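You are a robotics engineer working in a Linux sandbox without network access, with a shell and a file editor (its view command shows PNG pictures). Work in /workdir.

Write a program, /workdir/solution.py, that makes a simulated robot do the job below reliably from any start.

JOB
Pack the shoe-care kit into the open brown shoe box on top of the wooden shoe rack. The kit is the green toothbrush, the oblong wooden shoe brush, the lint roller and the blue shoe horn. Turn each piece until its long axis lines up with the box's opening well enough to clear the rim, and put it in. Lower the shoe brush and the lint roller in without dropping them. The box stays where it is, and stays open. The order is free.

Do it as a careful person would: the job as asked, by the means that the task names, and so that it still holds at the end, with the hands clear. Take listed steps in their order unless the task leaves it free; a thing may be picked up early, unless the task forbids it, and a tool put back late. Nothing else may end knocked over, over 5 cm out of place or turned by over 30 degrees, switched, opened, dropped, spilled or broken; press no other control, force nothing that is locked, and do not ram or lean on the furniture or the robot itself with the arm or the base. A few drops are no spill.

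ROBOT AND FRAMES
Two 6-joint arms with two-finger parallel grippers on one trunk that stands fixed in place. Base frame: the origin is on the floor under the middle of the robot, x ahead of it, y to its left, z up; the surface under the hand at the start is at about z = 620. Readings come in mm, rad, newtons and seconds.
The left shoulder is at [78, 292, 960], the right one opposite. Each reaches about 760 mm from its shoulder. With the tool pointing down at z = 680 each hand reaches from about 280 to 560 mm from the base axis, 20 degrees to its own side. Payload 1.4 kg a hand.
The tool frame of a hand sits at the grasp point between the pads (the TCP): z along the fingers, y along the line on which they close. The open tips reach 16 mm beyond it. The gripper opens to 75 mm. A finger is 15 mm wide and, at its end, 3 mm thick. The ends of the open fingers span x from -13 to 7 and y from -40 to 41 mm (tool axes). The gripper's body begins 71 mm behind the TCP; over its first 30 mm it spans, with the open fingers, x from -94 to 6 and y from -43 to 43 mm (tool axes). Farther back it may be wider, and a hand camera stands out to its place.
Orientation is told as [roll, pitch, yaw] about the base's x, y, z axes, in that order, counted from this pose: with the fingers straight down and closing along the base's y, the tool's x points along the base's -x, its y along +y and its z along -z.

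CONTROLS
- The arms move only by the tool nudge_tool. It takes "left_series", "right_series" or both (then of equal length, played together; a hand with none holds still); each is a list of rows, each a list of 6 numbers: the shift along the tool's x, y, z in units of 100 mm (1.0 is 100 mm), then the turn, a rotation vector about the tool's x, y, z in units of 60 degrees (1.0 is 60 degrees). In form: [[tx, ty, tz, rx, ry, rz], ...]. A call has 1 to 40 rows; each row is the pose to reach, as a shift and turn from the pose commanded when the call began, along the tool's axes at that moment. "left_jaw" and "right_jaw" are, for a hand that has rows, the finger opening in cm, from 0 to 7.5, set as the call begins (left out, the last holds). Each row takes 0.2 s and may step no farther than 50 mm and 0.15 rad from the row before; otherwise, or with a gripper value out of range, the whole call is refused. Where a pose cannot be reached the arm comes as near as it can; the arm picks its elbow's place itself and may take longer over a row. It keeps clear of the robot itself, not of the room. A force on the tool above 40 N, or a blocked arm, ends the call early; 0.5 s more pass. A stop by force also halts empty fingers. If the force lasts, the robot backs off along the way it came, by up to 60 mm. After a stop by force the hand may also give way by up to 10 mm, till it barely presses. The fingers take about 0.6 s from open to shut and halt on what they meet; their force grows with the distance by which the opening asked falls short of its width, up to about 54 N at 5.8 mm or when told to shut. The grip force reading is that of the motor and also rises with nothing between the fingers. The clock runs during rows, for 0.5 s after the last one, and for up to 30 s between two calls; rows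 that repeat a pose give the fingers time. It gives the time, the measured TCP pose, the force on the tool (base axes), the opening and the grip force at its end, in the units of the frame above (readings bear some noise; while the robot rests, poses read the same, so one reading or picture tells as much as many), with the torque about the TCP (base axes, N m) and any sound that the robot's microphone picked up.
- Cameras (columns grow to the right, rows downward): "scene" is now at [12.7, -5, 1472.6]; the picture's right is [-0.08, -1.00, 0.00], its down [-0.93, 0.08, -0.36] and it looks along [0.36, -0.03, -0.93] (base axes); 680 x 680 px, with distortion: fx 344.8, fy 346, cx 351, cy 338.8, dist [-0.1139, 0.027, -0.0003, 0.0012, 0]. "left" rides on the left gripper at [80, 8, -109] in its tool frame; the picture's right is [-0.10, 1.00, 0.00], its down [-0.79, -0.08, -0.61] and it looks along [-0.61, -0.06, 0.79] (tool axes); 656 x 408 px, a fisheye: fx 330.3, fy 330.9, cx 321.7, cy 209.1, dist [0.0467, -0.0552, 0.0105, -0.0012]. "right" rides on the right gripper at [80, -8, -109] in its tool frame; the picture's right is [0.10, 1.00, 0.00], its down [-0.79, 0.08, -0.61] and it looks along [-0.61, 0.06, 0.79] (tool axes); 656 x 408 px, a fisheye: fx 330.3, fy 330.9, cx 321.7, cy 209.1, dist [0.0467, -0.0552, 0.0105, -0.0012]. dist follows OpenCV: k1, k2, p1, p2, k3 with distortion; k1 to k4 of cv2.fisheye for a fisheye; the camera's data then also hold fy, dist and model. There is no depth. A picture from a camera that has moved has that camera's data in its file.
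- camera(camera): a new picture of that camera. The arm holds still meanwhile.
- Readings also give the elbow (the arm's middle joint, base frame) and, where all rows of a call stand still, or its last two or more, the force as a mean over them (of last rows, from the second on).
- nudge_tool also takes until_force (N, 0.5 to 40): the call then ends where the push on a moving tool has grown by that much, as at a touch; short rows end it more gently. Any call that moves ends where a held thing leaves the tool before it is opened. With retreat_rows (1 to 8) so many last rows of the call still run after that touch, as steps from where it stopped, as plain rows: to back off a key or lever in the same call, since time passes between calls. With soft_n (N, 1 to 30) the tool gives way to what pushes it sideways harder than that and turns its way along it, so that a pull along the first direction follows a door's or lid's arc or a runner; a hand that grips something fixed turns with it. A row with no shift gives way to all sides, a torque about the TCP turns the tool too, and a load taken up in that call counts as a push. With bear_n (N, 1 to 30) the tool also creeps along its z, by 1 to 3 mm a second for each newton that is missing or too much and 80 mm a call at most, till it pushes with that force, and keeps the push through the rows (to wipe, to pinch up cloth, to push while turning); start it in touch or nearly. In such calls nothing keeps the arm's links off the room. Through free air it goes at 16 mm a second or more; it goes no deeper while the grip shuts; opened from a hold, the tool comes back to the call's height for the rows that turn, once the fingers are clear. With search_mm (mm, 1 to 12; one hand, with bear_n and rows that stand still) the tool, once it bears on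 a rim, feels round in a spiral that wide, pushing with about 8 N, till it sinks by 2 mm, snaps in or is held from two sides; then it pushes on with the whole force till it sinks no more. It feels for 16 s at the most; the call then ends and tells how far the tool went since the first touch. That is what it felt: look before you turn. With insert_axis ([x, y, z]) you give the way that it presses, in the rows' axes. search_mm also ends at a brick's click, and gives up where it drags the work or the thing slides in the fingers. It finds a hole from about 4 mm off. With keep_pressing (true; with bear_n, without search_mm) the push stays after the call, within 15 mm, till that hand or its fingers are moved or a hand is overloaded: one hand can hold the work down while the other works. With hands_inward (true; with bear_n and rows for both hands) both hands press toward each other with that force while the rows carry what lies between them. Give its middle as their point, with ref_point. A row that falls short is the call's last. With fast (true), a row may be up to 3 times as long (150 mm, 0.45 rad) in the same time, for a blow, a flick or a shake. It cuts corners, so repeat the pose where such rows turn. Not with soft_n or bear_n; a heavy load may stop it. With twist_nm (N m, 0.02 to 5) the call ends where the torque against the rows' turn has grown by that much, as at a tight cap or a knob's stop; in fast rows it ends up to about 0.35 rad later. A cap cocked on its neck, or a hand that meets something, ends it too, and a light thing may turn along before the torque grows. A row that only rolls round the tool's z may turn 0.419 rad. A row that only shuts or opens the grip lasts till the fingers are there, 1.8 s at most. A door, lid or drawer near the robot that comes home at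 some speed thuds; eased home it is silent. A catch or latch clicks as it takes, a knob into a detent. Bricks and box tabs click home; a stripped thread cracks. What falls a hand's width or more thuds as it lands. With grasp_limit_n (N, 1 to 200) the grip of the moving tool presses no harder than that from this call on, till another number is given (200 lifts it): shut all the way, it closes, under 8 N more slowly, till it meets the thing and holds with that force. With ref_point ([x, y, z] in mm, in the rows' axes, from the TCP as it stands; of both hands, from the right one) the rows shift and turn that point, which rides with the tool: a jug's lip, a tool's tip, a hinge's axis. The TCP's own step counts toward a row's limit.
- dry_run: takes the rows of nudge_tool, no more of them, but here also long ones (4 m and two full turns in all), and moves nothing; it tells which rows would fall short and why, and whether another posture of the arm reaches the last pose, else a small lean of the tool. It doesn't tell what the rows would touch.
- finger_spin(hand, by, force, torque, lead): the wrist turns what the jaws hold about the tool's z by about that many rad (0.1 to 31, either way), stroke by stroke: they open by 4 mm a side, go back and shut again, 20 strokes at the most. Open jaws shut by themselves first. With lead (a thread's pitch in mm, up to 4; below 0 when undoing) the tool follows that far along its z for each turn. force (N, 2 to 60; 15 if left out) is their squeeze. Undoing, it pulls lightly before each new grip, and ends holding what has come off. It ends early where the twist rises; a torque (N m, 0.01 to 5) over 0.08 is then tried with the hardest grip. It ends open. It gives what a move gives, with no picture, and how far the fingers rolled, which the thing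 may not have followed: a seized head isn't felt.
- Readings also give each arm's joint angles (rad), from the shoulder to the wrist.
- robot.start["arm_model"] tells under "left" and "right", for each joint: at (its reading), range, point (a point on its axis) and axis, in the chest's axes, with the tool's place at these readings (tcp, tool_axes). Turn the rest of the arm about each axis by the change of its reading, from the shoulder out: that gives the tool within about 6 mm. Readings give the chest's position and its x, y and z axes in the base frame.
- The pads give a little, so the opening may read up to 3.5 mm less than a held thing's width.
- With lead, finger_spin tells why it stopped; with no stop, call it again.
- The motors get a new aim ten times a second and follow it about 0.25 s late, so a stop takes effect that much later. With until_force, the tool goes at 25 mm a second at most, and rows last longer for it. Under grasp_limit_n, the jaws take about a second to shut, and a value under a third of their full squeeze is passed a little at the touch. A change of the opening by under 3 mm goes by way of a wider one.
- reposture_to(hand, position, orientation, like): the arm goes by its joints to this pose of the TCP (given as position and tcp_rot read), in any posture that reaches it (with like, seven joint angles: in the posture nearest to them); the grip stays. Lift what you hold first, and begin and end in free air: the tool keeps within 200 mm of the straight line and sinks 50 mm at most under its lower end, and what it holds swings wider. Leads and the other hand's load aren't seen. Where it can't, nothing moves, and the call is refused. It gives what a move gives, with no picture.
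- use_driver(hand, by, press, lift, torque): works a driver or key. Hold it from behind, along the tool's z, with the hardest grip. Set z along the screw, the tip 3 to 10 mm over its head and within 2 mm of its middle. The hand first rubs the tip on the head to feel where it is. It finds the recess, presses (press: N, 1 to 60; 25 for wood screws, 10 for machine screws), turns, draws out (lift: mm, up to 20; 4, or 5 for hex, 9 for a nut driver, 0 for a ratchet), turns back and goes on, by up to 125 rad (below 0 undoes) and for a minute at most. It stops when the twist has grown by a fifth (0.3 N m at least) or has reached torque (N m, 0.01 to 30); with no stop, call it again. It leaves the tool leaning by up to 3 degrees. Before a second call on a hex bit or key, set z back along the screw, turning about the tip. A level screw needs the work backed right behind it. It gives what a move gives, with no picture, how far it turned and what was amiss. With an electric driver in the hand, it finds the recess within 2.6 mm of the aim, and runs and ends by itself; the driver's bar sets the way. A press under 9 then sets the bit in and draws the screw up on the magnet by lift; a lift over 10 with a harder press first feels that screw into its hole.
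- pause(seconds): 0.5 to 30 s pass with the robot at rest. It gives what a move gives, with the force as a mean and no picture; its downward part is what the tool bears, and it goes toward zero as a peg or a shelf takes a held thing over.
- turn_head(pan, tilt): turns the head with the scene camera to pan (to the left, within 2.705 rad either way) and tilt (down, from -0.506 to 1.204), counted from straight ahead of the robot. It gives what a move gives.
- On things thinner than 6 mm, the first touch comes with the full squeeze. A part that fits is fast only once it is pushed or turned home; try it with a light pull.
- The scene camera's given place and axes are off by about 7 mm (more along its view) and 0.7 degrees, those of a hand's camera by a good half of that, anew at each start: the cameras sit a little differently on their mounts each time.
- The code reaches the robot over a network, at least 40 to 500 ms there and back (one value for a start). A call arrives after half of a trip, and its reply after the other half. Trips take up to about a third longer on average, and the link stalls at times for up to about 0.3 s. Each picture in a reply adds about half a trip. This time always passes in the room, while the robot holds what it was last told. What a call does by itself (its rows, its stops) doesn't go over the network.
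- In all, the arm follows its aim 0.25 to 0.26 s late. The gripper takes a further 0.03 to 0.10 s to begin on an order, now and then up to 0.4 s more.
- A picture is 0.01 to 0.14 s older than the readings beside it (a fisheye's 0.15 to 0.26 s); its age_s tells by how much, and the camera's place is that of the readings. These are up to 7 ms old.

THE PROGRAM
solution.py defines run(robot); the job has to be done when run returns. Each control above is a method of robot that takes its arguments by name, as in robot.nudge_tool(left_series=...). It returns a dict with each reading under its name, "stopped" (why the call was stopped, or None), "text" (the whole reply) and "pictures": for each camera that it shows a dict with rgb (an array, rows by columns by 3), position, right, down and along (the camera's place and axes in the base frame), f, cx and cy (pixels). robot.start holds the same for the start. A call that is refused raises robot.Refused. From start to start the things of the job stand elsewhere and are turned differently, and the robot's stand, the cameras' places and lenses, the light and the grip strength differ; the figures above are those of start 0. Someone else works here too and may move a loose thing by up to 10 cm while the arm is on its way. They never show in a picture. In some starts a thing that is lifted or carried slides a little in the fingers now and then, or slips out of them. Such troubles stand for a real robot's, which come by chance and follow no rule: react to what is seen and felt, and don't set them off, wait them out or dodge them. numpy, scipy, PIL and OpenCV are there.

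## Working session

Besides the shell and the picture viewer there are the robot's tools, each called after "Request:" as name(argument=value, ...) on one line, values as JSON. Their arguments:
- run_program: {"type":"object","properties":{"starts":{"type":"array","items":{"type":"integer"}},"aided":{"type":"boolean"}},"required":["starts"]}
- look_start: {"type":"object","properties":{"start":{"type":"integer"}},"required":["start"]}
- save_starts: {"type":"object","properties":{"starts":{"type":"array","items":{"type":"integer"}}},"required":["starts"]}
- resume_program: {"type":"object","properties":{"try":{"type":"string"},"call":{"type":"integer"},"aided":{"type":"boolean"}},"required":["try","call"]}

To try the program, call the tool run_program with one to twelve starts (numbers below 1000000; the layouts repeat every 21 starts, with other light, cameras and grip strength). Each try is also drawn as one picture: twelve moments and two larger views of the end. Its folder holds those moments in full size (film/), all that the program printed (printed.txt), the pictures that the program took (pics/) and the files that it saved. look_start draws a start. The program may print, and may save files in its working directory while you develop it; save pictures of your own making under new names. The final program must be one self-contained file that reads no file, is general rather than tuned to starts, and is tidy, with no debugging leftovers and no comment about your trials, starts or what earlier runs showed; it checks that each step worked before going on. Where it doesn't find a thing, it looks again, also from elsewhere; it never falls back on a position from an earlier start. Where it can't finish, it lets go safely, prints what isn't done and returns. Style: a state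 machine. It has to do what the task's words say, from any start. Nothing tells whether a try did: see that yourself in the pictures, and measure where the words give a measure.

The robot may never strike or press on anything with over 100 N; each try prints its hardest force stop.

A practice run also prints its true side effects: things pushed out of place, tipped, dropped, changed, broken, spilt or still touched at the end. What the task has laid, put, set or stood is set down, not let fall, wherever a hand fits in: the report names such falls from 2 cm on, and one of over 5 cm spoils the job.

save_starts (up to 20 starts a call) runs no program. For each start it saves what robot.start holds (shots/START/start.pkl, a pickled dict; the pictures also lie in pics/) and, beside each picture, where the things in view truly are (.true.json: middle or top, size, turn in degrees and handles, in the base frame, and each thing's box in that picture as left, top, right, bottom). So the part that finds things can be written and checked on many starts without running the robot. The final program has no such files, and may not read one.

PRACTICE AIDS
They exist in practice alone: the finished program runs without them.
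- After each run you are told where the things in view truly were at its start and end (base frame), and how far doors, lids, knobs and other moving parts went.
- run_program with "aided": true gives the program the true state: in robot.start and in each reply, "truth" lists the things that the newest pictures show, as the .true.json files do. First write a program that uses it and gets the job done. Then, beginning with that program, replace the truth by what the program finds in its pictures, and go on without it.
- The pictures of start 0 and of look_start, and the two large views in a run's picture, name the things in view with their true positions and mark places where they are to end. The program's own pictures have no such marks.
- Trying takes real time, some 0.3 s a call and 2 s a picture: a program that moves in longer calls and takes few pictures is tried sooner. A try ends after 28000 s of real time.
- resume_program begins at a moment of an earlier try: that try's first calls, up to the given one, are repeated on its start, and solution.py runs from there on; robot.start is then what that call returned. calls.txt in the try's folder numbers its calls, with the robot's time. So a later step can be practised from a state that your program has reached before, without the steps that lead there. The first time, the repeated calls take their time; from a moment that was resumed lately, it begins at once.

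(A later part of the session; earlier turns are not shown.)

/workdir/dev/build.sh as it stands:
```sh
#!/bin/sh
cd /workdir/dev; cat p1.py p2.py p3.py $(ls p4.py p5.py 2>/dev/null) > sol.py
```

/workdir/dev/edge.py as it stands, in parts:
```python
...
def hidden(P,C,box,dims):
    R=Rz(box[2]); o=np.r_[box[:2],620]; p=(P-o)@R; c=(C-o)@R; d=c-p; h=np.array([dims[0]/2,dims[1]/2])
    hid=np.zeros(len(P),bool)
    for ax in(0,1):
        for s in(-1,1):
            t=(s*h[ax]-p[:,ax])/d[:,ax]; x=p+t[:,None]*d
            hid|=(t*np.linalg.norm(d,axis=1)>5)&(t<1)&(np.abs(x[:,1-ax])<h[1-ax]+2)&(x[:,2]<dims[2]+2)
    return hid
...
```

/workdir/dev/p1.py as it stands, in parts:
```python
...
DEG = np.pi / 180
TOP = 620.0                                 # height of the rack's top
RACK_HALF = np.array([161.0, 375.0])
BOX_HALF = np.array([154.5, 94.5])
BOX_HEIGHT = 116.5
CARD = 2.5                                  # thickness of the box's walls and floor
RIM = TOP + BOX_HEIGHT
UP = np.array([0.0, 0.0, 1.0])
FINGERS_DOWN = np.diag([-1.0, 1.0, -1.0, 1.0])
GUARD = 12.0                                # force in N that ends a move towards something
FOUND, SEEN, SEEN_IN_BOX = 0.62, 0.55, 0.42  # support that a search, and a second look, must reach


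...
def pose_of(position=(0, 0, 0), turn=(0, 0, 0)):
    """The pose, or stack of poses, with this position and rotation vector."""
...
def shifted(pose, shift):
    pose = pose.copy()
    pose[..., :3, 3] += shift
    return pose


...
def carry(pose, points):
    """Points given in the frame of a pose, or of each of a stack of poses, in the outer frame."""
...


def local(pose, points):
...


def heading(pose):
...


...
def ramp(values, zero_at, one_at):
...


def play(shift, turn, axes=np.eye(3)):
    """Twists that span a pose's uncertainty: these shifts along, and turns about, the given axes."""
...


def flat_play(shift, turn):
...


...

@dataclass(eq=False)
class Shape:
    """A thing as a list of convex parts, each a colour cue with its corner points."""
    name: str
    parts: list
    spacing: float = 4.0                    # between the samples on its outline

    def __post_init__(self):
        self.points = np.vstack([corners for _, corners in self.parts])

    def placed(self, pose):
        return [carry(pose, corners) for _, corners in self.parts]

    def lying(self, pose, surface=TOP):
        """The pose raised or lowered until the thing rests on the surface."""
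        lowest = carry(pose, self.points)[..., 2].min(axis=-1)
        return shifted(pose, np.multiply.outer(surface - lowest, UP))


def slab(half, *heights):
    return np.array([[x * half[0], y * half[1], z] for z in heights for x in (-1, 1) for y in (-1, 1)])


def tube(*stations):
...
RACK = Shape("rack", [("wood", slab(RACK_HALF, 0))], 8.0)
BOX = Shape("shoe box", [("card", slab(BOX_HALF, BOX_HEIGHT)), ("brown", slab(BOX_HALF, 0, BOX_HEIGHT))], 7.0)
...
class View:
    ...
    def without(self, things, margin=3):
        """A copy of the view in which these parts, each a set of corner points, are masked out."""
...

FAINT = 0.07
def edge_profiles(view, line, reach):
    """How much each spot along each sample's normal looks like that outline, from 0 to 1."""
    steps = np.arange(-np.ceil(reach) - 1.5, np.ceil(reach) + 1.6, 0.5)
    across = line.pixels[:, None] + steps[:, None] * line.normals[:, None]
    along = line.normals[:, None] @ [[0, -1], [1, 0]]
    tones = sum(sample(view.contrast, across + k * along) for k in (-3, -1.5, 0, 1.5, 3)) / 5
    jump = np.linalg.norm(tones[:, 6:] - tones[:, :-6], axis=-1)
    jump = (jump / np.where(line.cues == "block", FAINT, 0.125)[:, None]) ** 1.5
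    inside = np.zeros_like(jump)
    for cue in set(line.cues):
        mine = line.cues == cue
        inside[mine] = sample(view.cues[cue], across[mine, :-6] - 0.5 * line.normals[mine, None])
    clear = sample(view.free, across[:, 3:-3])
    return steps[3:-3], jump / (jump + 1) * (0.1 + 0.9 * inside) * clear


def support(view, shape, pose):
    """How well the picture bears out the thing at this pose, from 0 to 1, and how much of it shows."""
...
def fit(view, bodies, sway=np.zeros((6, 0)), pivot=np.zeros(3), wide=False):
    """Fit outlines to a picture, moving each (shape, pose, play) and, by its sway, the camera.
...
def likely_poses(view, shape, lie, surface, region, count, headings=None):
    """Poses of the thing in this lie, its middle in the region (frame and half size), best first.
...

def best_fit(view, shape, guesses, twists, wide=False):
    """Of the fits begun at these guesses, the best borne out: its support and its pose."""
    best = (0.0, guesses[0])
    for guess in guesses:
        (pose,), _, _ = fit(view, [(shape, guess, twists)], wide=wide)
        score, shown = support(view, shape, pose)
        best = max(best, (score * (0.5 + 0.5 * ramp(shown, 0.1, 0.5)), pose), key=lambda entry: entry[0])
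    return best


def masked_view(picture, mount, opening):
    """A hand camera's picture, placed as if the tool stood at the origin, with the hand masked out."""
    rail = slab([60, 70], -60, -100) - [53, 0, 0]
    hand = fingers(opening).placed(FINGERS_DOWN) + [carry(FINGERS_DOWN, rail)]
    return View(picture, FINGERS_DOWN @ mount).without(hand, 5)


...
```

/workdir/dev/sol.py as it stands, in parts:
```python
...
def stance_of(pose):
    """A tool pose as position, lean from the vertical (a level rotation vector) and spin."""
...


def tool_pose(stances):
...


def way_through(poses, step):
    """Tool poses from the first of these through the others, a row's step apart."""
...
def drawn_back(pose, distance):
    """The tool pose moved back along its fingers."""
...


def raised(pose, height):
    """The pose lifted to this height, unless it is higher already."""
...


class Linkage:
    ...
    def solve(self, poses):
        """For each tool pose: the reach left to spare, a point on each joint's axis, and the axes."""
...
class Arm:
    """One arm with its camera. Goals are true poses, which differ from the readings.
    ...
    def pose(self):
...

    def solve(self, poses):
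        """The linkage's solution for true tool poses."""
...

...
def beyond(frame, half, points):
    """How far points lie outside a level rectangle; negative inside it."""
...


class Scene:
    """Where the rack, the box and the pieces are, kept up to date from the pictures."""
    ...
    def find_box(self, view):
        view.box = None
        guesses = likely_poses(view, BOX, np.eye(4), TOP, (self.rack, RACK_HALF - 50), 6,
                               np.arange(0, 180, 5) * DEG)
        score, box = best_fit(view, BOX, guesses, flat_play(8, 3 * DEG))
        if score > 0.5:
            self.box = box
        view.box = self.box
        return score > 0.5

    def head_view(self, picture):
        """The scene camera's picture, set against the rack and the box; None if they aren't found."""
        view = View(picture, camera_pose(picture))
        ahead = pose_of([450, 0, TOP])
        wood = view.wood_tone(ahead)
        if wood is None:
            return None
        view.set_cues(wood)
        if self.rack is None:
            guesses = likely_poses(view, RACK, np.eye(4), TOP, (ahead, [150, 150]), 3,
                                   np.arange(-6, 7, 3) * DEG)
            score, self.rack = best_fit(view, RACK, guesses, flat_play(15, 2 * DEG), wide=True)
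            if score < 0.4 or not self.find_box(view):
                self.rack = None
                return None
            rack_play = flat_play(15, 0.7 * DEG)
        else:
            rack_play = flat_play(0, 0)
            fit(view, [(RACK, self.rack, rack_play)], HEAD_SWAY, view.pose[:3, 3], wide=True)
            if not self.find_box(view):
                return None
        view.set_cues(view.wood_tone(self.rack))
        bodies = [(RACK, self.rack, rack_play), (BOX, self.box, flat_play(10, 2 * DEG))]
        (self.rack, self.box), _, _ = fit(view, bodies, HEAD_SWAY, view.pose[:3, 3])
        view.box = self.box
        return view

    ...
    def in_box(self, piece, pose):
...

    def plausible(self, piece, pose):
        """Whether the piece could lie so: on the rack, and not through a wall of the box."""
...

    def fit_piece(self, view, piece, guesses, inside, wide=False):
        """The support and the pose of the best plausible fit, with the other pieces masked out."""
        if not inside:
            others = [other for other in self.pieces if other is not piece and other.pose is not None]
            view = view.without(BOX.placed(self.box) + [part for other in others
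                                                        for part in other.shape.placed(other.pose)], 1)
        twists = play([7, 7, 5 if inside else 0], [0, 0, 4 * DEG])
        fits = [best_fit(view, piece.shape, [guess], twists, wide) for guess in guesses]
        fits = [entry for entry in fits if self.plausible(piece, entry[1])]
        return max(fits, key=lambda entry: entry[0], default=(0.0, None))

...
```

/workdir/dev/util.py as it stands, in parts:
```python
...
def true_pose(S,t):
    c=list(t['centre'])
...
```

View /tmp/a.png

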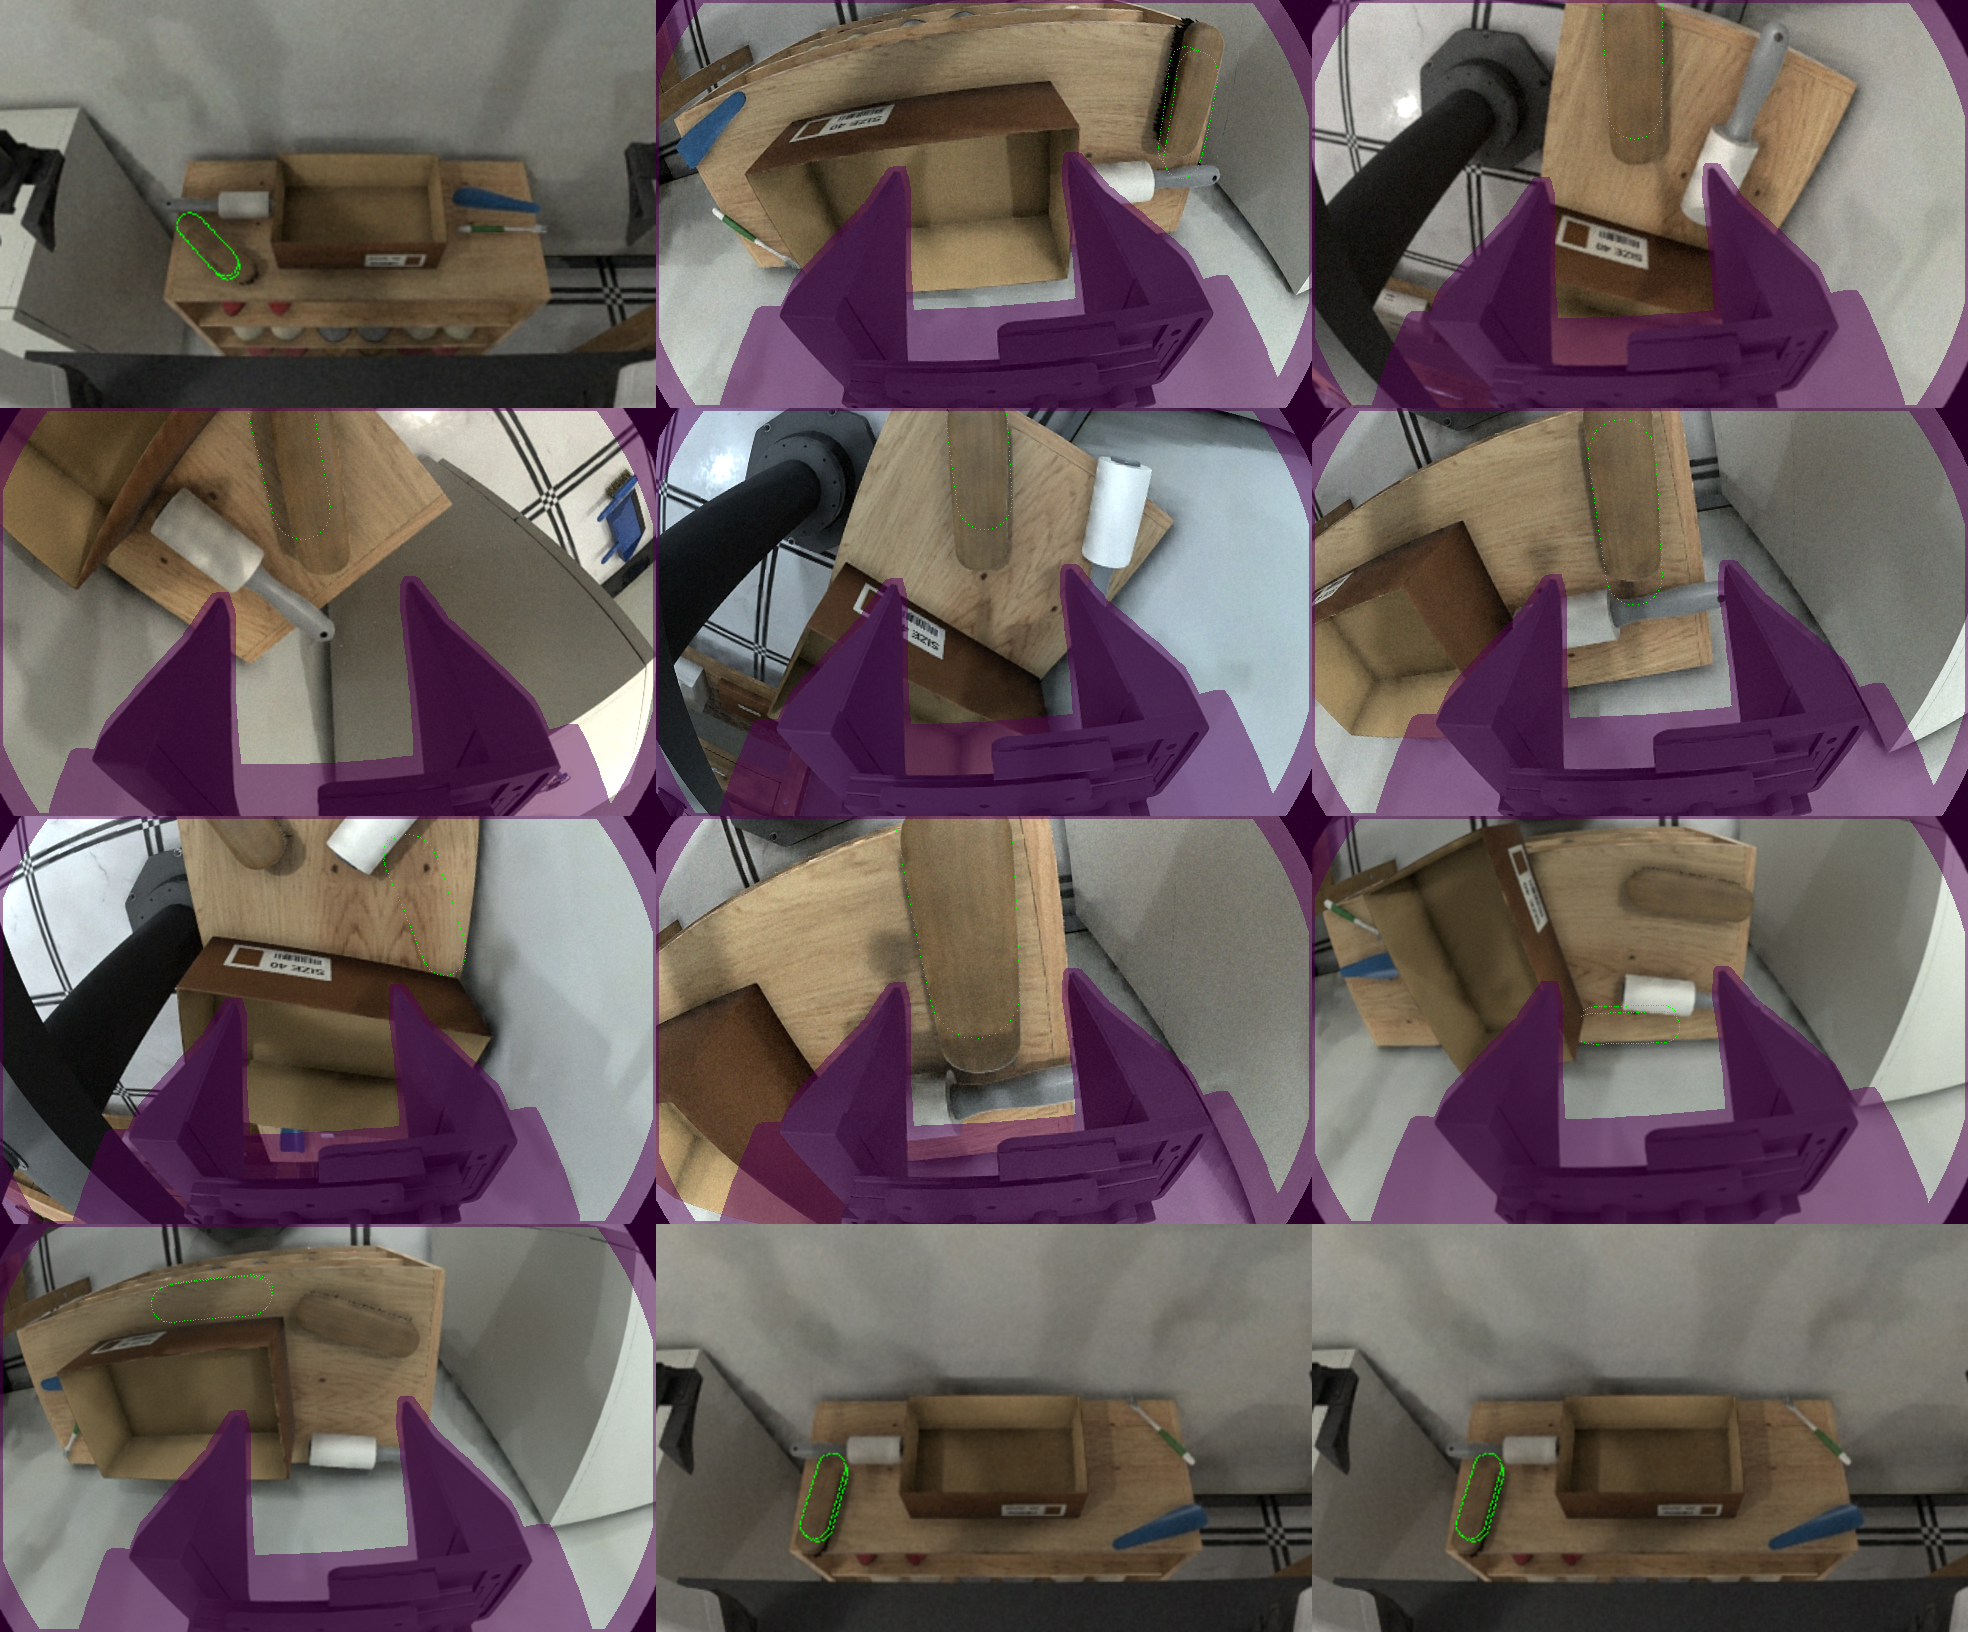

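```bash
cd /workdir/dev; python - <<'EOF'
s=open('p1.py').read()
s=s.replace('FAINT = 0.07\n','').replace('"block", FAINT,','"block", 0.07,')
s=s.replace("FOUND, SEEN, SEEN_IN_BOX = 0.62, 0.55, 0.42  # support that a search, and a second look, must reach\n","LIKELY, CERTAIN = 0.48, 0.66                # degrees of support in a picture\n")
a=s.index('def best_fit'); b=s.index('def masked_view')
s=s[:a]+'''@dataclass
class Sighting:
    pose: np.ndarray = None
    score: float = 0.0
    shown: float = 0.0

    @property
    def rank(self):
        """The score, with a bonus for sightings that don't rely on parts being hidden."""
        return self.score + 0.25 * self.shown


def sighting(view, shape, guess, twists, wide=False):
    (pose,), _, _ = fit(view, [(shape, guess, twists)], wide=wide)
    score, shown = support(view, shape, pose)
    return Sighting(pose, score * (0.4 + 0.6 * ramp(shown, 0.05, 0.3)), shown)


def best_of(sightings):
    return max(sightings, key=lambda seen: seen.rank, default=Sighting())


'''+s[b:]
open('p1.py','w').write(s)

s=open('p3.py').read()
s=s.replace('''        score, box = best_fit(view, BOX, guesses, flat_play(8, 3 * DEG))
        if score > 0.5:
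            self.box = box
        view.box = self.box
        return score > 0.5
''','''        seen = best_of(sighting(view, BOX, guess, flat_play(8, 3 * DEG)) for guess in guesses)
        if seen.score > 0.52:
            self.box = seen.pose
        view.box = self.box
        return self.box is seen.pose
''')
s=s.replace('''            score, self.rack = best_fit(view, RACK, guesses, flat_play(15, 2 * DEG), wide=True)
            if score < 0.4 or''','''            seen = best_of(sighting(view, RACK, guess, flat_play(15, 2 * DEG), True) for guess in guesses)
            self.rack = seen.pose
            if seen.score < 0.4 or''')
a=s.index('    def fit_piece')
s=s[:a]+'''    def uncluttered(self, view, piece):
        """The view without the box and the other pieces, whose edges could pass for this one's."""
        others = [other for other in self.pieces if other is not piece and other.pose is not None]
        return view.without(sum((other.shape.placed(other.pose) for other in others), BOX.placed(self.box)), 1)

    def track(self, view, piece):
        """Whether the piece shows about where it is thought to be; its pose is then updated."""
        if not view.cues:
            return False
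        inside = self.in_box(piece, piece.pose)
        view = view if inside else self.uncluttered(view, piece)
        twists = play([7, 7, 5 * inside], [0, 0, 4 * DEG])
        best = sighting(view, piece.shape, piece.pose, twists, wide=True)
        best.score += 0.04
        for slide in (-80, -60, -40, -20, 20, 40, 60, 80):
            seen = sighting(view, piece.shape, best.pose @ pose_of([slide, 0, 0]), twists)
            if seen.score > best.score and seen.shown > 0.7 * best.shown and self.plausible(piece, seen.pose):
                best = seen
        if best.score > LIKELY and self.plausible(piece, best.pose):
            piece.pose = best.pose
        return piece.pose is best.pose

    def search(self, view, piece, inside=False):
        """The best sighting of the piece anywhere on the rack, or else in the box."""
        best = Sighting()
        if not view.cues:
            return best
        view = view if inside else self.uncluttered(view, piece)
        surface, region = (FLOOR + 4, (self.box, BOX_HALF - 10)) if inside else (TOP, (self.rack, RACK_HALF))
        twists = play([7, 7, 5 * inside], [0, 0, 4 * DEG])
        for quarters in piece.lies:
            guesses = likely_poses(view, piece.shape, pose_of(turn=[quarters * np.pi / 2, 0, 0]),
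                                   surface, region, 14)
            for guess in guesses:
                seen = sighting(view, piece.shape, guess, twists)
                seen.score -= 0.06 * bool(quarters)
                if self.plausible(piece, seen.pose) and self.in_box(piece, seen.pose) == inside:
                    best = best_of([best, seen])
            if best.score > 0.75:
                break
        return best

    def held_pose(self, view, piece, tool, held):
        """The pose in the tool frame at which the picture shows the held piece; None if it doesn't."""
        if not view.cues:
            return None
        twists = play([10, 1.5, 4], [0, 6 * DEG, 1.5 * DEG], tool[:3, :3])
        best = Sighting()
        for slide in (0, -20, 20):
            seen = sighting(view, piece.shape, tool @ pose_of([slide, 0, 0]) @ held, twists, wide=True)
            if seen.score > best.score + 0.05:
                best = seen
        return np.linalg.inv(tool) @ best.pose if best.score > LIKELY else None
'''
open('p3.py','w').write(s)
s=open('p1.py').read()
s=s.replace("RIM = TOP + BOX_HEIGHT\n","FLOOR, RIM = TOP + CARD, TOP + BOX_HEIGHT\n")
open('p1.py','w').write(s)
EOF
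cat > p4.py <<'EOF'


# -------------------------------------------------------------------------------------- planning

FINGER_LEVELS = [(15, 3, (-4, 6)), (2, 5, (-14, 6)), (-13, 7, (-24, 5)), (-26, 12, (-48, -22, 2)),
                 (-39, 18, (-68, -34, 0)), (-56, 27, (-88, -60, -32, -4))]     # z, thickness, x
FINGER_BALLS = np.array([[x, side * thickness / 2, z, thickness / 2]
                         for z, thickness, xs in FINGER_LEVELS for x in xs for side in (-1, 1)])
BODY_BALLS = np.array([[x, y, -83, 16] for x in (-86, -60, -33, -7) for y in (-32, 32)]
                      + [[-84, 0, -103, 14], [-44, 0, -120, 33], [-44, 0, -155, 35], [20, 0, -135, 16],
                         [55, 0, -135, 16]], float)
CAMERA_BALLS = np.array([[86, 0, -117, 23], [86, 16, -117, 23]], float)
SAFE_HEIGHT = RIM + 55                      # of an empty hand that passes over the box


def finger_balls(poses, opening):
    """Centres and radii of balls that cover the fingers, for each tool pose."""
    spread = np.multiply.outer(np.asarray(opening) / 2, np.sign(FINGER_BALLS[:, :3]) * [0, 1, 0])
    return carry(poses, FINGER_BALLS[:, :3] + spread), FINGER_BALLS[:, 3]


def hand_balls(arm, poses, opening):
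    """For each tool pose, the reach left to spare and balls that cover the hand and the wrist motor."""
    spare, points, axes = arm.solve(poses)
    wrist, axis, across = points[:, 4, None], axes[:, 4, None], axes[:, 3, None]
    angles = np.arange(8)[:, None] * np.pi / 4
    motor = wrist + 101 * axis + 36 * (np.cos(angles) * across + np.sin(angles) * np.cross(axis, across))
    body = np.vstack([BODY_BALLS, CAMERA_BALLS * [1, arm.side, 1, 1]])
    centres, radii = finger_balls(poses, opening)
    return spare, (np.concatenate([centres, carry(poses, body[:, :3]), motor], axis=1),
                   np.r_[radii, body[:, 3], np.zeros(8)])


def piece_balls(piece, poses):
    return carry(poses, piece.centres), piece.radii


def room_gap(scene, balls):
    """The gap to the wall behind the rack, to what stands beside the rack, and to the robot's front."""
    centres, radii = balls
    x, y, z = np.moveaxis(local(scene.rack, centres), -1, 0)
    beside = np.maximum(RACK_HALF[1] + 150 - np.abs(y), z - 200)
    return (np.minimum.reduce([RACK_HALF[0] + 10 - x, beside, centres[..., 0] - 140]) - radii).min(axis=-1)


def box_gap(scene, balls, inside=False):
    """The gap to the box, for balls that are to stay outside it, or else within its opening."""
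    centres, radii = balls
    level = -beyond(scene.box, BOX_HALF - CARD, centres) if inside else beyond(scene.box, BOX_HALF, centres)
    height = centres[..., 2] - RIM
    gaps = np.hypot(np.maximum(level, 0), np.maximum(height, 0)) + np.minimum(np.maximum(level, height), 0)
    return (gaps - radii).min(axis=-1)


def gap_between(balls, others, dimensions=3):
    """The gap to a set of fixed balls, in space or as seen from above."""
    mine, theirs = balls[0][..., :dimensions], others[0][:, :dimensions]
    squares = (mine ** 2).sum(axis=-1)[..., None] - 2 * mine @ theirs.T + (theirs ** 2).sum(axis=-1)
    return (np.sqrt(np.abs(squares)) - balls[1][:, None] - others[1]).min(axis=(-1, -2))


def strain(value, good, bad):
    """0 for a good value, 1 for the worst that will do, and more beyond that."""
    return np.maximum((good - value) / (good - bad), 0)


def total(strains):
    return sum(each ** 2 + 10 * np.maximum(each - 1, 0) for each in strains)


def minimise(cost, low, high, start=None):
    """The cheapest parameters within these bounds that an evolving swarm finds, or those near a start."""
    draws = np.random.default_rng(0)
    trials = draws.uniform(low, high, (1500, len(low))) if start is None else start[None]
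    for spread in (0.2, 0.14, 0.1, 0.07, 0.05, 0.03, 0.02, 0.01)[0 if start is None else 4:]:
        best = trials[np.argsort(cost(trials))[:20]]
        changes = draws.standard_normal((400, len(low))) * (draws.random((400, len(low))) < 0.5)
        children = best[draws.integers(len(best), size=400)] + spread * (high - low) * changes
        trials = np.vstack([best, np.clip(children, low, high)])
    return trials[cost(trials).argmin()]


def leaning(spin, roll, pitch):
    """Tool poses at the origin that are spun about the vertical, then leant across and along."""
    outer = np.multiply.outer
    return (pose_of(turn=outer(spin, UP)) @ pose_of(turn=outer(roll, [1, 0, 0]))
            @ pose_of(turn=outer(pitch, [0, 1, 0])) @ FINGERS_DOWN)


class Plan:
    """How one arm grips a piece and where it lays it in the box.

    A grip is the x along the piece, the hand's roll and pitch, and the room beside each finger. A
    spot is the piece's x and y in the box, its turn from the box's length, the hand's roll and the
    piece's slope. With a lane of 1 or -1, the piece keeps to that half of the box.
    """

    SPOT_RANGE = np.array([70, 75, 30 * DEG, 42 * DEG, 9 * DEG])

    def __init__(self, scene, arm, piece, lane, flip, end):
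        self.scene, self.arm, self.piece = scene, arm, piece
        self.lane, self.flip, self.end = lane, flip, end
        self.grip = self.spot = self.held = None
        self.cost = self.strain = np.inf

    def grip_poses(self, grips):
        """The tool poses of these grips, their openings, and the piece's poses in the tool frame."""
        piece = self.piece
        station, roll, pitch, room = grips.T
        width = piece.width(station)
        centre = carry(piece.pose, np.outer(station, [1, 0, 0]))
        centre[:, 2] = TOP + (piece.tip_height + 14 if piece.tall else 5)

        def tool(roll):
            poses = shifted(leaning(heading(piece.pose) + self.flip * np.pi, roll, pitch), centre)
            if piece.tall:
                return drawn_back(poses, 2)
            tips = (width / 2 + 2) * np.abs(np.sin(roll)) + 5 * np.abs(np.sin(pitch))
            return drawn_back(poses, 16 - ((5 - tips) / -poses[:, 2, 2])[:, None])

        return tool(roll), np.minimum(width + 2 * room, 75), np.linalg.inv(tool(0 * roll)) @ piece.pose

    def grip_strains(self, grips):
        scene, piece = self.scene, self.piece
        station, roll, pitch, room = grips.T
        poses, opening, held = self.grip_poses(grips)
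        strains = [strain(room, 12, 4), np.abs(roll) / piece.roll_limit, np.abs(pitch) / (45 * DEG),
                   np.abs(station - piece.grips[1]) / 80]
        near = drawn_back(poses, STANDOFF)
        spares, rooms, boxes = [], [], []
        for each in (poses, near, raised(near, SAFE_HEIGHT)):
            spare, balls = hand_balls(self.arm, each, opening)
            spares.append(spare)
            rooms.append(room_gap(scene, balls))
            boxes.append(box_gap(scene, balls))
        strains += [strain(np.min(spares, axis=0), 40, 8), strain(np.min(rooms, axis=0), 30, 6),
                    strain(np.min(boxes, axis=0), 22, 3)]
        for other in scene.pieces:
            if other is not piece and other.pose is not None and not other.packed:
                centres, radii = piece_balls(other, other.pose)
                if np.linalg.norm(centres - piece.pose[:3, 3], axis=1).min() < 200:
                    gaps = [gap_between(finger_balls(drawn_back(poses, back), opening), (centres, radii))
                            for back in (0, STANDOFF / 2)]
                    strains.append(strain(np.min(gaps, axis=0), 10, -4))
        thick = piece.radii > piece.width(piece.grips[1]) / 2 + 8
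        if thick.any():
            head = carry(piece.pose, piece.centres[thick]), piece.radii[thick]
            strains.append(strain(gap_between(finger_balls(poses, piece.width(station)), head), 14, 2))
        return strains, held, piece.width(station)

    def spot_poses(self, spots, held):
        """The tool's poses and the piece's when it is set down at these spots."""
        along, across, turn, roll, slope = spots.T
        level = np.arctan(held[..., 2, 0] / held[..., 0, 0])
        poses = leaning(heading(self.scene.box) + self.end * np.pi + turn, roll, level + slope)
        lying = poses @ held
        lowest = np.minimum((lying[:, 2, :3] @ self.piece.shape.points.T).min(axis=1) + lying[:, 2, 3],
                            16 * poses[:, 2, 2] - self.piece.width(self.piece.grips[1]) / 2 * np.abs(poses[:, 2, 1]))
        shift = carry(self.scene.box, np.stack([along, across, 0 * along], axis=1)) - lying[:, :3, 3]
        shift[:, 2] = FLOOR - lowest
        return shifted(poses, shift), shifted(lying, shift)

    def spot_strains(self, spots, held, width):
        scene, piece = self.scene, self.piece
        poses, lying = self.spot_poses(spots, held)
        body = piece_balls(piece, lying)
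        fall = lying[:, 2, 3] - FLOOR + piece.shape.points[:, 2].min()
        strains = [strain(box_gap(scene, body, inside=True), 24, 6), strain(fall, 3, 16),
                   np.abs(spots[:, 4]) / (12 * DEG), np.abs(spots[:, 3]) / (70 * DEG)]
        if len(piece.lies) > 1:
            strains.append(np.abs(lying[:, 2, 1:3]).min(axis=1) / np.sin(32 * DEG))
        spares, rooms, boxes = [], [], []
        for each in (poses, drawn_back(poses, WITHDRAWAL), shifted(poses, (RIM + 40 - FLOOR) * UP)):
            spare, balls = hand_balls(self.arm, each, width + SLACK)
            spares.append(spare)
            rooms.append(room_gap(scene, balls))
            boxes.append(box_gap(scene, balls, inside=True))
        strains += [strain(np.min(spares, axis=0), 40, 8), strain(np.min(rooms, axis=0), 30, 6),
                    strain(np.min(boxes, axis=0), 20, 4)]
        across = local(scene.box, body[0])[..., 1]
        if self.lane:
            strains.append(strain((self.lane * across - piece.radii).min(axis=1), 8, -16))
        if not piece.tall:
            strains.append(0.45 * ramp(np.abs(across).mean(axis=1), 70, 0))
        for other in scene.pieces:
            if other.packed and other is not piece:
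                theirs = piece_balls(other, other.pose)
                gap = gap_between(body, theirs, 2)
                if other.tall:
                    strains += [strain(gap, 12, -3),
                                strain(gap_between(finger_balls(poses, width + SLACK), theirs), 6, -4)]
                else:
                    strains.append(0.6 * ramp(gap, 6, -45))
        return strains

    def optimise(self):
        """Settle grip and spot together, or only the spot once the piece is held. Returns the plan."""
        if self.held is not None:
            def strains(spots):
                return self.spot_strains(spots, self.held, self.arm.opening)
            found = self.spot = minimise(lambda trials: total(strains(trials)),
                                         -self.SPOT_RANGE, self.SPOT_RANGE, self.spot)
        else:
            def strains(trials):
                first, held, width = self.grip_strains(trials[:, :4])
                return first + self.spot_strains(trials[:, 4:], held, width)
            lean = np.array([1.3 * self.piece.roll_limit, 40 * DEG])
            found = minimise(lambda trials: total(strains(trials)),
                             np.r_[self.piece.grips[0], -lean, 4, -self.SPOT_RANGE],
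                             np.r_[self.piece.grips[2], lean, 13, self.SPOT_RANGE],
                             None if self.grip is None else np.r_[self.grip, self.spot])
            self.grip, self.spot = found[:4], found[4:]
        result = strains(found[None])
        self.cost, self.strain = total(result)[0], np.max(result)
        return self

    @property
    def grip_pose(self):
        return self.grip_poses(self.grip[None])[0][0]

    @property
    def spot_pose(self):
        return self.spot_poses(self.spot[None], self.held)[0][0]


def cheapest(plans):
    return min(plans, key=lambda plan: plan.cost)


def plan_in_lane(scene, arms, piece, lane):
    """The best plan of the arm on the piece's side, or of either arm if that one is hard put to it."""
    plans = []
    for arm in sorted(arms, key=lambda arm: -arm.side * piece.pose[1, 3]):
        plans += [Plan(scene, arm, piece, lane, flip, end).optimise() for flip in (0, 1) for end in (0, 1)]
        if cheapest(plans).strain < 0.9:
            break
    return cheapest(plans)


def plan_for(scene, arms, piece):
    """The best plan for the piece. The first tall piece leaves the second the lane that suits both."""
    rivals = [other for other in scene.pieces if other.tall and not other.packed and other is not piece]
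    if not (piece.tall and rivals):
        return plan_in_lane(scene, arms, piece, 0)

    def joint_cost(plan):
        return plan.cost + sum(plan_in_lane(scene, arms, rival, -plan.lane).cost
                               for rival in rivals if rival.pose is not None)

    return min((plan_in_lane(scene, arms, piece, lane) for lane in (-1, 1)), key=joint_cost)


def way_strains(scene, arm, way, held=None):
    """The strains along a way outside the box, for the hand and the (piece, pose) that it holds."""
    spare, balls = hand_balls(arm, way, arm.opening)
    strains = [strain(spare, 12, -12)]
    for each in [balls] + ([piece_balls(held[0], way @ held[1])] if held else []):
        strains += [strain(room_gap(scene, each), 35, 2), strain(box_gap(scene, each), 25, 2)]
    return strains


def route(scene, arm, goal, held=None):
    """Poses that lead to the goal clear of the room and the box: straight, or drawn in and up."""
    start = arm.pose
    options = [(0.0, [goal])]
    for back, up in itertools.product((0, 35, 70, 120), (0, 40)):
        vias = [shifted(pose, [-back, 0, up]) for pose in (start, goal)]
        middle = tool_pose((stance_of(vias[0]) + stance_of(vias[1])) / 2)
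        options += [((back + up) / 600, [middle, goal]), ((back + up) / 400, vias + [goal])]

    def cost(option):
        costs = total(way_strains(scene, arm, way_through([start] + option[1], 12.0), held))
        return option[0] + costs.max() + costs.mean()

    return min(options, key=cost)[1]
EOF
python - <<'EOF'
s=open('/workdir/dev/p4.py').read()
s=s.replace("SAFE_HEIGHT = RIM + 55                      # of an empty hand that passes over the box\n","""SAFE_HEIGHT = RIM + 55                      # of an empty hand that passes over the box
STANDOFF = 45.0                             # the hand closes in on a grip from so far back
SLACK, WITHDRAWAL = 14.0, 16.0              # to let go, it opens so much and draws back so far
""")
open('/workdir/dev/p4.py','w').write(s)
EOF
./build.sh
cat > t13.py <<'EOF'
import sol as S; from util import *
import json,time,sys
class Rb: pass
def load(s):
    st=pickle.load(open(f'../shots/{s}/start.pkl','rb')); T={}
    for k in (s,s+21,s-21):
      for f in glob.glob(f'../shots/{k}/pics/*.true.json'):
        for t in json.load(open(f))['things']:
            if t['name'] in NAMES: T.setdefault(t['name'],true_pose(S,t))
    return st,T
RACKS={0:(431,-25),10:(481,-30),11:(481,20),12:(481,20),16:(431,70)}
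def scene(s):
    st,T=load(s); rb=Rb(); rb.start=st; arms=[S.Arm(rb,h) for h in('left','right')]; sc=S.Scene()
    if s in RACKS: r=RACKS[s]
    else:
        v=sc.head_view(st['pictures']['scene']); r=(sc.rack[:2,3]-sc.box[:2,3]+T['shoe box'][:2,3]) if v else (431,20)
    sc.rack=S.pose_of([*r,620]); sc.box=T['shoe box']
    for p in sc.pieces: p.pose=T.get(p.name)
    return sc,arms
def show(pl):
    g,sp=pl.grip,pl.spot
    a,held,w=pl.grip_strains(g[None]); b=pl.spot_strains(sp[None],held,w)
    print('  %-11s %s lane %2d cost %.1f strain %.2f | u %4.0f roll %3.0f pitch %3.0f room %2.0f | %4.0f %4.0f turn %3.0f roll %3.0f slope %2.0f'%(pl.piece.name,pl.arm.name[0],pl.lane,pl.cost,pl.strain,g[0],*np.degrees(g[1:3]),g[3],*sp[:2],*np.degrees(sp[2:])),*([np.ravel(a).round(1),np.ravel(b).round(1)] if pl.strain>.85 else []))
    return held
if __name__=='__main__':
  for s in range(int(sys.argv[1]),21,2):
    sc,arms=scene(s); t0=time.time(); print(s,'rack',sc.rack[:2,3].round(),'box',sc.box[:2,3],np.degrees(S.heading(sc.box)).round())
    for p in sc.pieces:
        if p.pose is None: print('  missing',p.name); continue
        pl=S.plan_for(sc,arms,p); held=show(pl)
        p.pose=pl.spot_poses(pl.spot[None],held)[1][0]; p.packed=True
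    print('  %.0f s'%(time.time()-t0))
EOF
export OMP_NUM_THREADS=1 OPENBLAS_NUM_THREADS=1; python t13.py 0 > /tmp/o0 & python t13.py 1 > /tmp/o1; wait; cat /tmp/o0 /tmp/o1
```

```text
0 rack [431. -25.] box [421. -67.] 178.0
  shoe horn   r lane  0 cost 0.3 strain 0.37 | u  -22 roll   6 pitch   9 room 12 |   30  -30 turn  -5 roll  12 slope -0
  toothbrush  r lane  0 cost 0.1 strain 0.19 | u  -33 roll  -0 pitch   1 room 13 |   34   40 turn  13 roll  -6 slope -1
  lint roller l lane -1 cost 0.4 strain 0.43 | u  -67 roll  -1 pitch   3 room 13 |   22  -31 turn   7 roll   5 slope  1
  shoe brush  l lane  0 cost 0.6 strain 0.44 | u   -6 roll  -2 pitch -12 room 11 |   11   33 turn  -2 roll -13 slope -1
  8 s
2 rack [383.  20.] box [430.  20.] -90.0
  shoe horn   r lane  0 cost 0.1 strain 0.22 | u  -26 roll  -1 pitch  -9 room 12 |   -5   34 turn  13 roll -12 slope  0
  toothbrush  r lane  0 cost 2.0 strain 0.68 | u  -46 roll -14 pitch -24 room 10 |  -43   40 turn -16 roll -26 slope  4
  lint roller l lane -1 cost 0.2 strain 0.35 | u  -45 roll -16 pitch  -6 room 11 |  -15  -31 turn   7 roll  -3 slope  1
  shoe brush  l lane  0 cost 0.6 strain 0.50 | u   20 roll   1 pitch  -1 room 12 |  -32   27 turn  -4 roll  10 slope  0
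  8 s
4 rack [430.  22.] box [415.  28.] 166.0
  shoe horn   r lane  0 cost 0.1 strain 0.32 | u  -30 roll  -0 pitch  -2 room 13 |  -15  -21 turn  -5 roll   7 slope  0
  toothbrush  r lane  0 cost 0.1 strain 0.26 | u  -27 roll  -0 pitch -12 room 12 |  -29   35 turn  -1 roll  -7 slope  2
  lint roller l lane -1 cost 1.0 strain 0.64 | u  -25 roll -29 pitch -21 room 12 |  -12  -37 turn  -4 roll   8 slope  1
  shoe brush  l lane  0 cost 0.2 strain 0.32 | u    7 roll   0 pitch  -3 room 11 |   -8   21 turn   4 roll  -5 slope  1
  8 s
6 rack [428.  19.] box [430.  20.] -90.0
  shoe horn   r lane  0 cost 0.1 strain 0.25 | u  -26 roll   1 pitch  -3 room 12 |   23   30 turn  14 roll  -9 slope -0
  toothbrush  r lane  0 cost 0.7 strain 0.57 | u   -5 roll  -9 pitch -26 room 12 |  -32  -41 turn  -2 roll  14 slope  0
  lint roller l lane  1 cost 0.2 strain 0.30 | u  -41 roll  -2 pitch  -1 room 11 |  -16   41 turn  -1 roll  15 slope  0
  shoe brush  l lane  0 cost 0.1 strain 0.22 | u   -4 roll  -0 pitch  -7 room 12 |   38  -13 turn   6 roll  -0 slope  0
  8 s
8 rack [384.  21.] box [411.  54.] 174.0
  shoe horn   r lane  0 cost 1.4 strain 0.98 | u  -10 roll  16 pitch   0 room 12 |   28   -2 turn -20 roll  -8 slope -0 [0.  1.  0.  0.2 0.  0.5 0.  0. ] [0.  0.  0.  0.1 0.  0.  0.  0.3]
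  toothbrush  r lane  0 cost 0.1 strain 0.21 | u  -17 roll  -0 pitch   4 room 12 |   11  -39 turn -11 roll  15 slope -0
  lint roller l lane  1 cost 13.3 strain 1.83 | u  -25 roll -29 pitch -12 room  4 |   13   28 turn   6 roll  -3 slope -1 [1.  0.6 0.3 0.2 0.  1.8 0.  0.  0. ] [0.  0.  0.1 0.  0.  0.  0.  0.1 0.4 0. ]
  shoe brush  l lane  0 cost 0.5 strain 0.43 | u    8 roll  -0 pitch  -6 room 11 |   18  -32 turn  -6 roll  13 slope -0
  11 s
10 rack [481. -30.] box [480. -30.] -90.0
  shoe horn   r lane  0 cost 0.2 strain 0.30 | u  -21 roll   2 pitch   3 room 13 |    2   26 turn  15 roll -10 slope  0
  toothbrush  r lane  0 cost 0.1 strain 0.20 | u  -16 roll  -0 pitch   3 room 12 |   -1  -39 turn  12 roll  -6 slope  1
  lint roller l lane  1 cost 0.3 strain 0.34 | u  -39 roll   0 pitch -11 room 11 |   -4   30 turn  -6 roll  24 slope -1
  shoe brush  l lane  0 cost 1.0 strain 0.56 | u   31 roll  -2 pitch -19 room 11 |  -28  -30 turn  14 roll  -3 slope  1
  8 s
12 rack [481.  20.] box [454.  12.] 0.0
  shoe horn   r lane  0 cost 0.3 strain 0.35 | u  -22 roll   6 pitch   2 room 13 |    1   18 turn -20 roll  12 slope  0
  toothbrush  r lane  0 cost 0.1 strain 0.30 | u  -23 roll  -1 pitch  -7 room 13 |   15  -23 turn  -1 roll   0 slope -0
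  lint roller l lane -1 cost 0.2 strain 0.26 | u  -49 roll  10 pitch  -2 room 11 |   17  -36 turn  -4 roll -17 slope  2
  shoe brush  l lane  0 cost 0.3 strain 0.46 | u    1 roll   1 pitch  -0 room 13 |  -48   23 turn -10 roll   6 slope  1
  8 s
14 rack [432.  19.] box [435. -14.] -6.0
  shoe horn   r lane  0 cost 0.1 strain 0.25 | u  -31 roll  -0 pitch  -4 room 13 |  -34  -30 turn   9 roll  -8 slope -1
  toothbrush  r lane  0 cost 0.6 strain 0.58 | u  -31 roll -12 pitch -12 room 12 |   33   19 turn  -6 roll  -0 slope -0
  lint roller l lane -1 cost 0.3 strain 0.39 | u  -47 roll  10 pitch  -3 room 11 |   15  -37 turn  -4 roll -16 slope  2
  shoe brush  l lane  0 cost 0.3 strain 0.40 | u   -1 roll   1 pitch   1 room 12 |  -48   24 turn  -9 roll   6 slope -0
  7 s
16 rack [431.  70.] box [430.  69.] -90.0
  shoe horn   r lane  0 cost 0.4 strain 0.38 | u    1 roll  -0 pitch -16 room 12 |  -22   25 turn  11 roll -13 slope  0
  toothbrush  r lane  0 cost 1.0 strain 0.63 | u  -11 roll -13 pitch -28 room 12 |  -32   41 turn -13 roll -14 slope  0
  lint roller l lane  1 cost 0.9 strain 0.58 | u  -26 roll -26 pitch -15 room 12 |   -8   34 turn  -5 roll   6 slope  0
  shoe brush  l lane  0 cost 0.1 strain 0.27 | u   -5 roll  -0 pitch   7 room 12 |   -7  -26 turn   6 roll  -8 slope -0
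  8 s
18 rack [430.  19.] box [430.  19.] -90.0
  shoe horn   r lane  0 cost 0.4 strain 0.50 | u  -28 roll   8 pitch   2 room 13 |  -26  -25 turn  22 roll  -1 slope  1
  toothbrush  r lane  0 cost 0.2 strain 0.26 | u  -22 roll  -0 pitch  12 room 12 |   32   40 turn   9 roll -16 slope  1
  lint roller l lane  1 cost 0.2 strain 0.32 | u  -43 roll  -3 pitch  -6 room 12 |  -16   38 turn  -0 roll  12 slope  0
  shoe brush  l lane  0 cost 0.5 strain 0.48 | u  -22 roll   2 pitch -13 room 12 |   45  -21 turn  -1 roll  -6 slope  0
  10 s
20 rack [384.  20.] box [430.  20.] -90.0
  shoe horn   r lane  0 cost 0.2 strain 0.32 | u  -19 roll   0 pitch  14 room 12 |   29   20 turn  19 roll  -8 slope -1
  toothbrush  r lane  0 cost 0.8 strain 0.49 | u  -17 roll -10 pitch  10 room 10 |   28   47 turn   9 roll -22 slope -2
  lint roller l lane -1 cost 0.6 strain 0.60 | u  -28 roll  27 pitch  -9 room 10 |  -12  -34 turn   6 roll  -6 slope  0
  shoe brush  l lane  0 cost 0.4 strain 0.47 | u   -1 roll  -0 pitch  -6 room 12 |    9   23 turn  -1 roll   8 slope -0
  7 s
1 rack [428.  21.] box [396.  19.] -169.0
  shoe horn   r lane  0 cost 0.1 strain 0.29 | u  -27 roll   0 pitch  -2 room 13 |   34   24 turn  12 roll  -1 slope  2
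  toothbrush  r lane  0 cost 0.1 strain 0.21 | u  -31 roll  -0 pitch  -1 room 12 |  -20  -37 turn   1 roll   8 slope -0
  lint roller l lane  1 cost 0.3 strain 0.31 | u  -45 roll  10 pitch  -2 room 12 |  -10   36 turn  -2 roll -17 slope  3
  shoe brush  l lane  0 cost 0.2 strain 0.25 | u  -12 roll   0 pitch  -1 room 13 |   41  -20 turn   0 roll   5 slope  1
  7 s
3 rack [429.  19.] box [430.  20.] -90.0
  shoe horn   r lane  0 cost 0.2 strain 0.32 | u  -17 roll  -1 pitch  13 room 12 |   30   21 turn  19 roll  -9 slope -1
  toothbrush  r lane  0 cost 0.5 strain 0.41 | u  -24 roll   8 pitch -15 room 12 |  -31   50 turn  -0 roll -16 slope  2
  lint roller l lane -1 cost 1.1 strain 0.70 | u  -34 roll -27 pitch -10 room 10 |    1  -30 turn   5 roll  -7 slope -1
  shoe brush  l lane  0 cost 0.5 strain 0.47 | u   21 roll  -3 pitch  -1 room 12 |  -13   28 turn  -3 roll   8 slope  1
  7 s
5 rack [431.  19.] box [432. -14.] -1.0
  shoe horn   r lane  0 cost 0.1 strain 0.24 | u  -22 roll  -1 pitch  -3 room 13 |  -22  -30 turn  16 roll  -6 slope -0
  toothbrush  r lane  0 cost 0.1 strain 0.17 | u  -38 roll  -2 pitch  -3 room 13 |  -30   44 turn -11 roll   8 slope -0
  lint roller l lane -1 cost 0.2 strain 0.35 | u  -47 roll   5 pitch  -1 room 12 |   16  -35 turn   0 roll -10 slope  1
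  shoe brush  l lane  0 cost 0.2 strain 0.22 | u    6 roll   1 pitch  -3 room 13 |  -45   19 turn  -2 roll   4 slope  1
  8 s
7 rack [429.  19.] box [419.  48.] 169.0
  shoe horn   r lane  0 cost 0.1 strain 0.23 | u  -29 roll   0 pitch  -3 room 11 |  -18   32 turn -18 roll   4 slope  0
  toothbrush  r lane  0 cost 0.1 strain 0.23 | u  -29 roll  -0 pitch  -3 room 12 |  -22  -34 turn  -8 roll  13 slope -1
  lint roller l lane  1 cost 0.9 strain 0.67 | u  -25 roll  30 pitch -18 room 12 |   -5   43 turn  -2 roll -16 slope  1
  shoe brush  l lane  0 cost 0.2 strain 0.28 | u   13 roll  -0 pitch  -5 room 11 |  -37  -13 turn -12 roll   2 slope -1
  8 s
9 rack [429.  20.] box [421.  23.] -174.0
  shoe horn   r lane  0 cost 0.1 strain 0.30 | u  -25 roll  -0 pitch  -0 room 11 |    1  -23 turn   1 roll   8 slope -0
  toothbrush  r lane  0 cost 0.1 strain 0.26 | u  -31 roll   0 pitch  -7 room 12 |   31   30 turn   4 roll  -2 slope  0
  lint roller l lane -1 cost 0.3 strain 0.44 | u  -38 roll  -5 pitch  -4 room 10 |   14  -35 turn  -5 roll   5 slope -2
  shoe brush  l lane  0 cost 0.2 strain 0.36 | u   16 roll  -1 pitch  -0 room 12 |   24   22 turn   5 roll  -5 slope -0
  8 s
11 rack [481.  20.] box [467.  33.] 173.0
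  shoe horn   r lane  0 cost 0.1 strain 0.31 | u  -34 roll  -0 pitch   7 room 12 |   39   12 turn -27 roll   2 slope  1
  toothbrush  r lane  0 cost 0.3 strain 0.38 | u  -11 roll   1 pitch -17 room 12 |  -10  -38 turn  -1 roll  19 slope  0
  lint roller l lane  1 cost 0.2 strain 0.40 | u  -49 roll   1 pitch  -2 room 12 |  -17   31 turn  -6 roll -16 slope  1
  shoe brush  l lane  0 cost 0.4 strain 0.30 | u   12 roll  -1 pitch  -8 room 12 |   -5  -25 turn   0 roll   8 slope -1
  8 s
13 rack [429.  69.] box [426.  55.] 3.0
  shoe horn   r lane  0 cost 0.2 strain 0.31 | u  -27 roll  -1 pitch  -7 room 12 |   21   23 turn  -5 roll  13 slope  0
  toothbrush  r lane  0 cost 0.3 strain 0.36 | u  -33 roll  -4 pitch -13 room 13 |   34  -14 turn   4 roll   4 slope  1
  lint roller l lane  1 cost 0.4 strain 0.47 | u  -39 roll -14 pitch -10 room 13 |  -11   37 turn  -5 roll   7 slope  0
  shoe brush  l lane  0 cost 0.3 strain 0.35 | u   11 roll  -1 pitch   2 room 11 |  -20  -25 turn   4 roll  -7 slope -0
  7 s
15 rack [429.  20.] box [416.  13.] -5.0
  shoe horn   r lane  0 cost 0.1 strain 0.23 | u  -28 roll  -1 pitch  -3 room 12 |   -2   32 turn -16 roll   9 slope -0
  toothbrush  r lane  0 cost 0.7 strain 0.69 | u  -22 roll -14 pitch   3 room 12 |    3   48 turn  -9 roll  16 slope  0
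  lint roller l lane  1 cost 0.2 strain 0.38 | u  -40 roll  -1 pitch  -6 room 12 |  -14   29 turn  -3 roll   3 slope -1
  shoe brush  l lane  0 cost 0.2 strain 0.32 | u  -14 roll  -1 pitch  -1 room 13 |  -11  -29 turn   5 roll -10 slope -0
  8 s
17 rack [429. -32.] box [411. -48.] -25.0
  shoe horn   r lane  0 cost 0.1 strain 0.22 | u  -29 roll   0 pitch  -0 room 13 |   -6  -34 turn  17 roll  -6 slope -0
  toothbrush  r lane  0 cost 0.1 strain 0.19 | u  -29 roll  -0 pitch  -2 room 11 |   -3   49 turn  -4 roll  14 slope  0
  lint roller l lane -1 cost 0.3 strain 0.37 | u  -46 roll  -1 pitch  -1 room 11 |   11  -43 turn   0 roll -18 slope  2
  shoe brush  l lane  0 cost 0.1 strain 0.15 | u   11 roll   0 pitch   3 room 12 |  -47   15 turn  -2 roll   1 slope  0
  8 s
19 rack [430.  18.] box [404.  42.] -171.0
  shoe horn   r lane  0 cost 0.1 strain 0.25 | u  -28 roll  -0 pitch  -8 room 13 |   24   30 turn  12 roll  -7 slope -0
  toothbrush  r lane  0 cost 0.1 strain 0.18 | u  -33 roll   1 pitch  -4 room 12 |  -15  -42 turn   0 roll  11 slope  1
  lint roller l lane  1 cost 0.2 strain 0.37 | u  -58 roll   1 pitch   1 room 11 |  -14   35 turn  -5 roll -12 slope  2
  shoe brush  l lane  0 cost 0.2 strain 0.22 | u   11 roll  -1 pitch  -1 room 11 |   27  -22 turn   0 roll   6 slope -1
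  8 s
```

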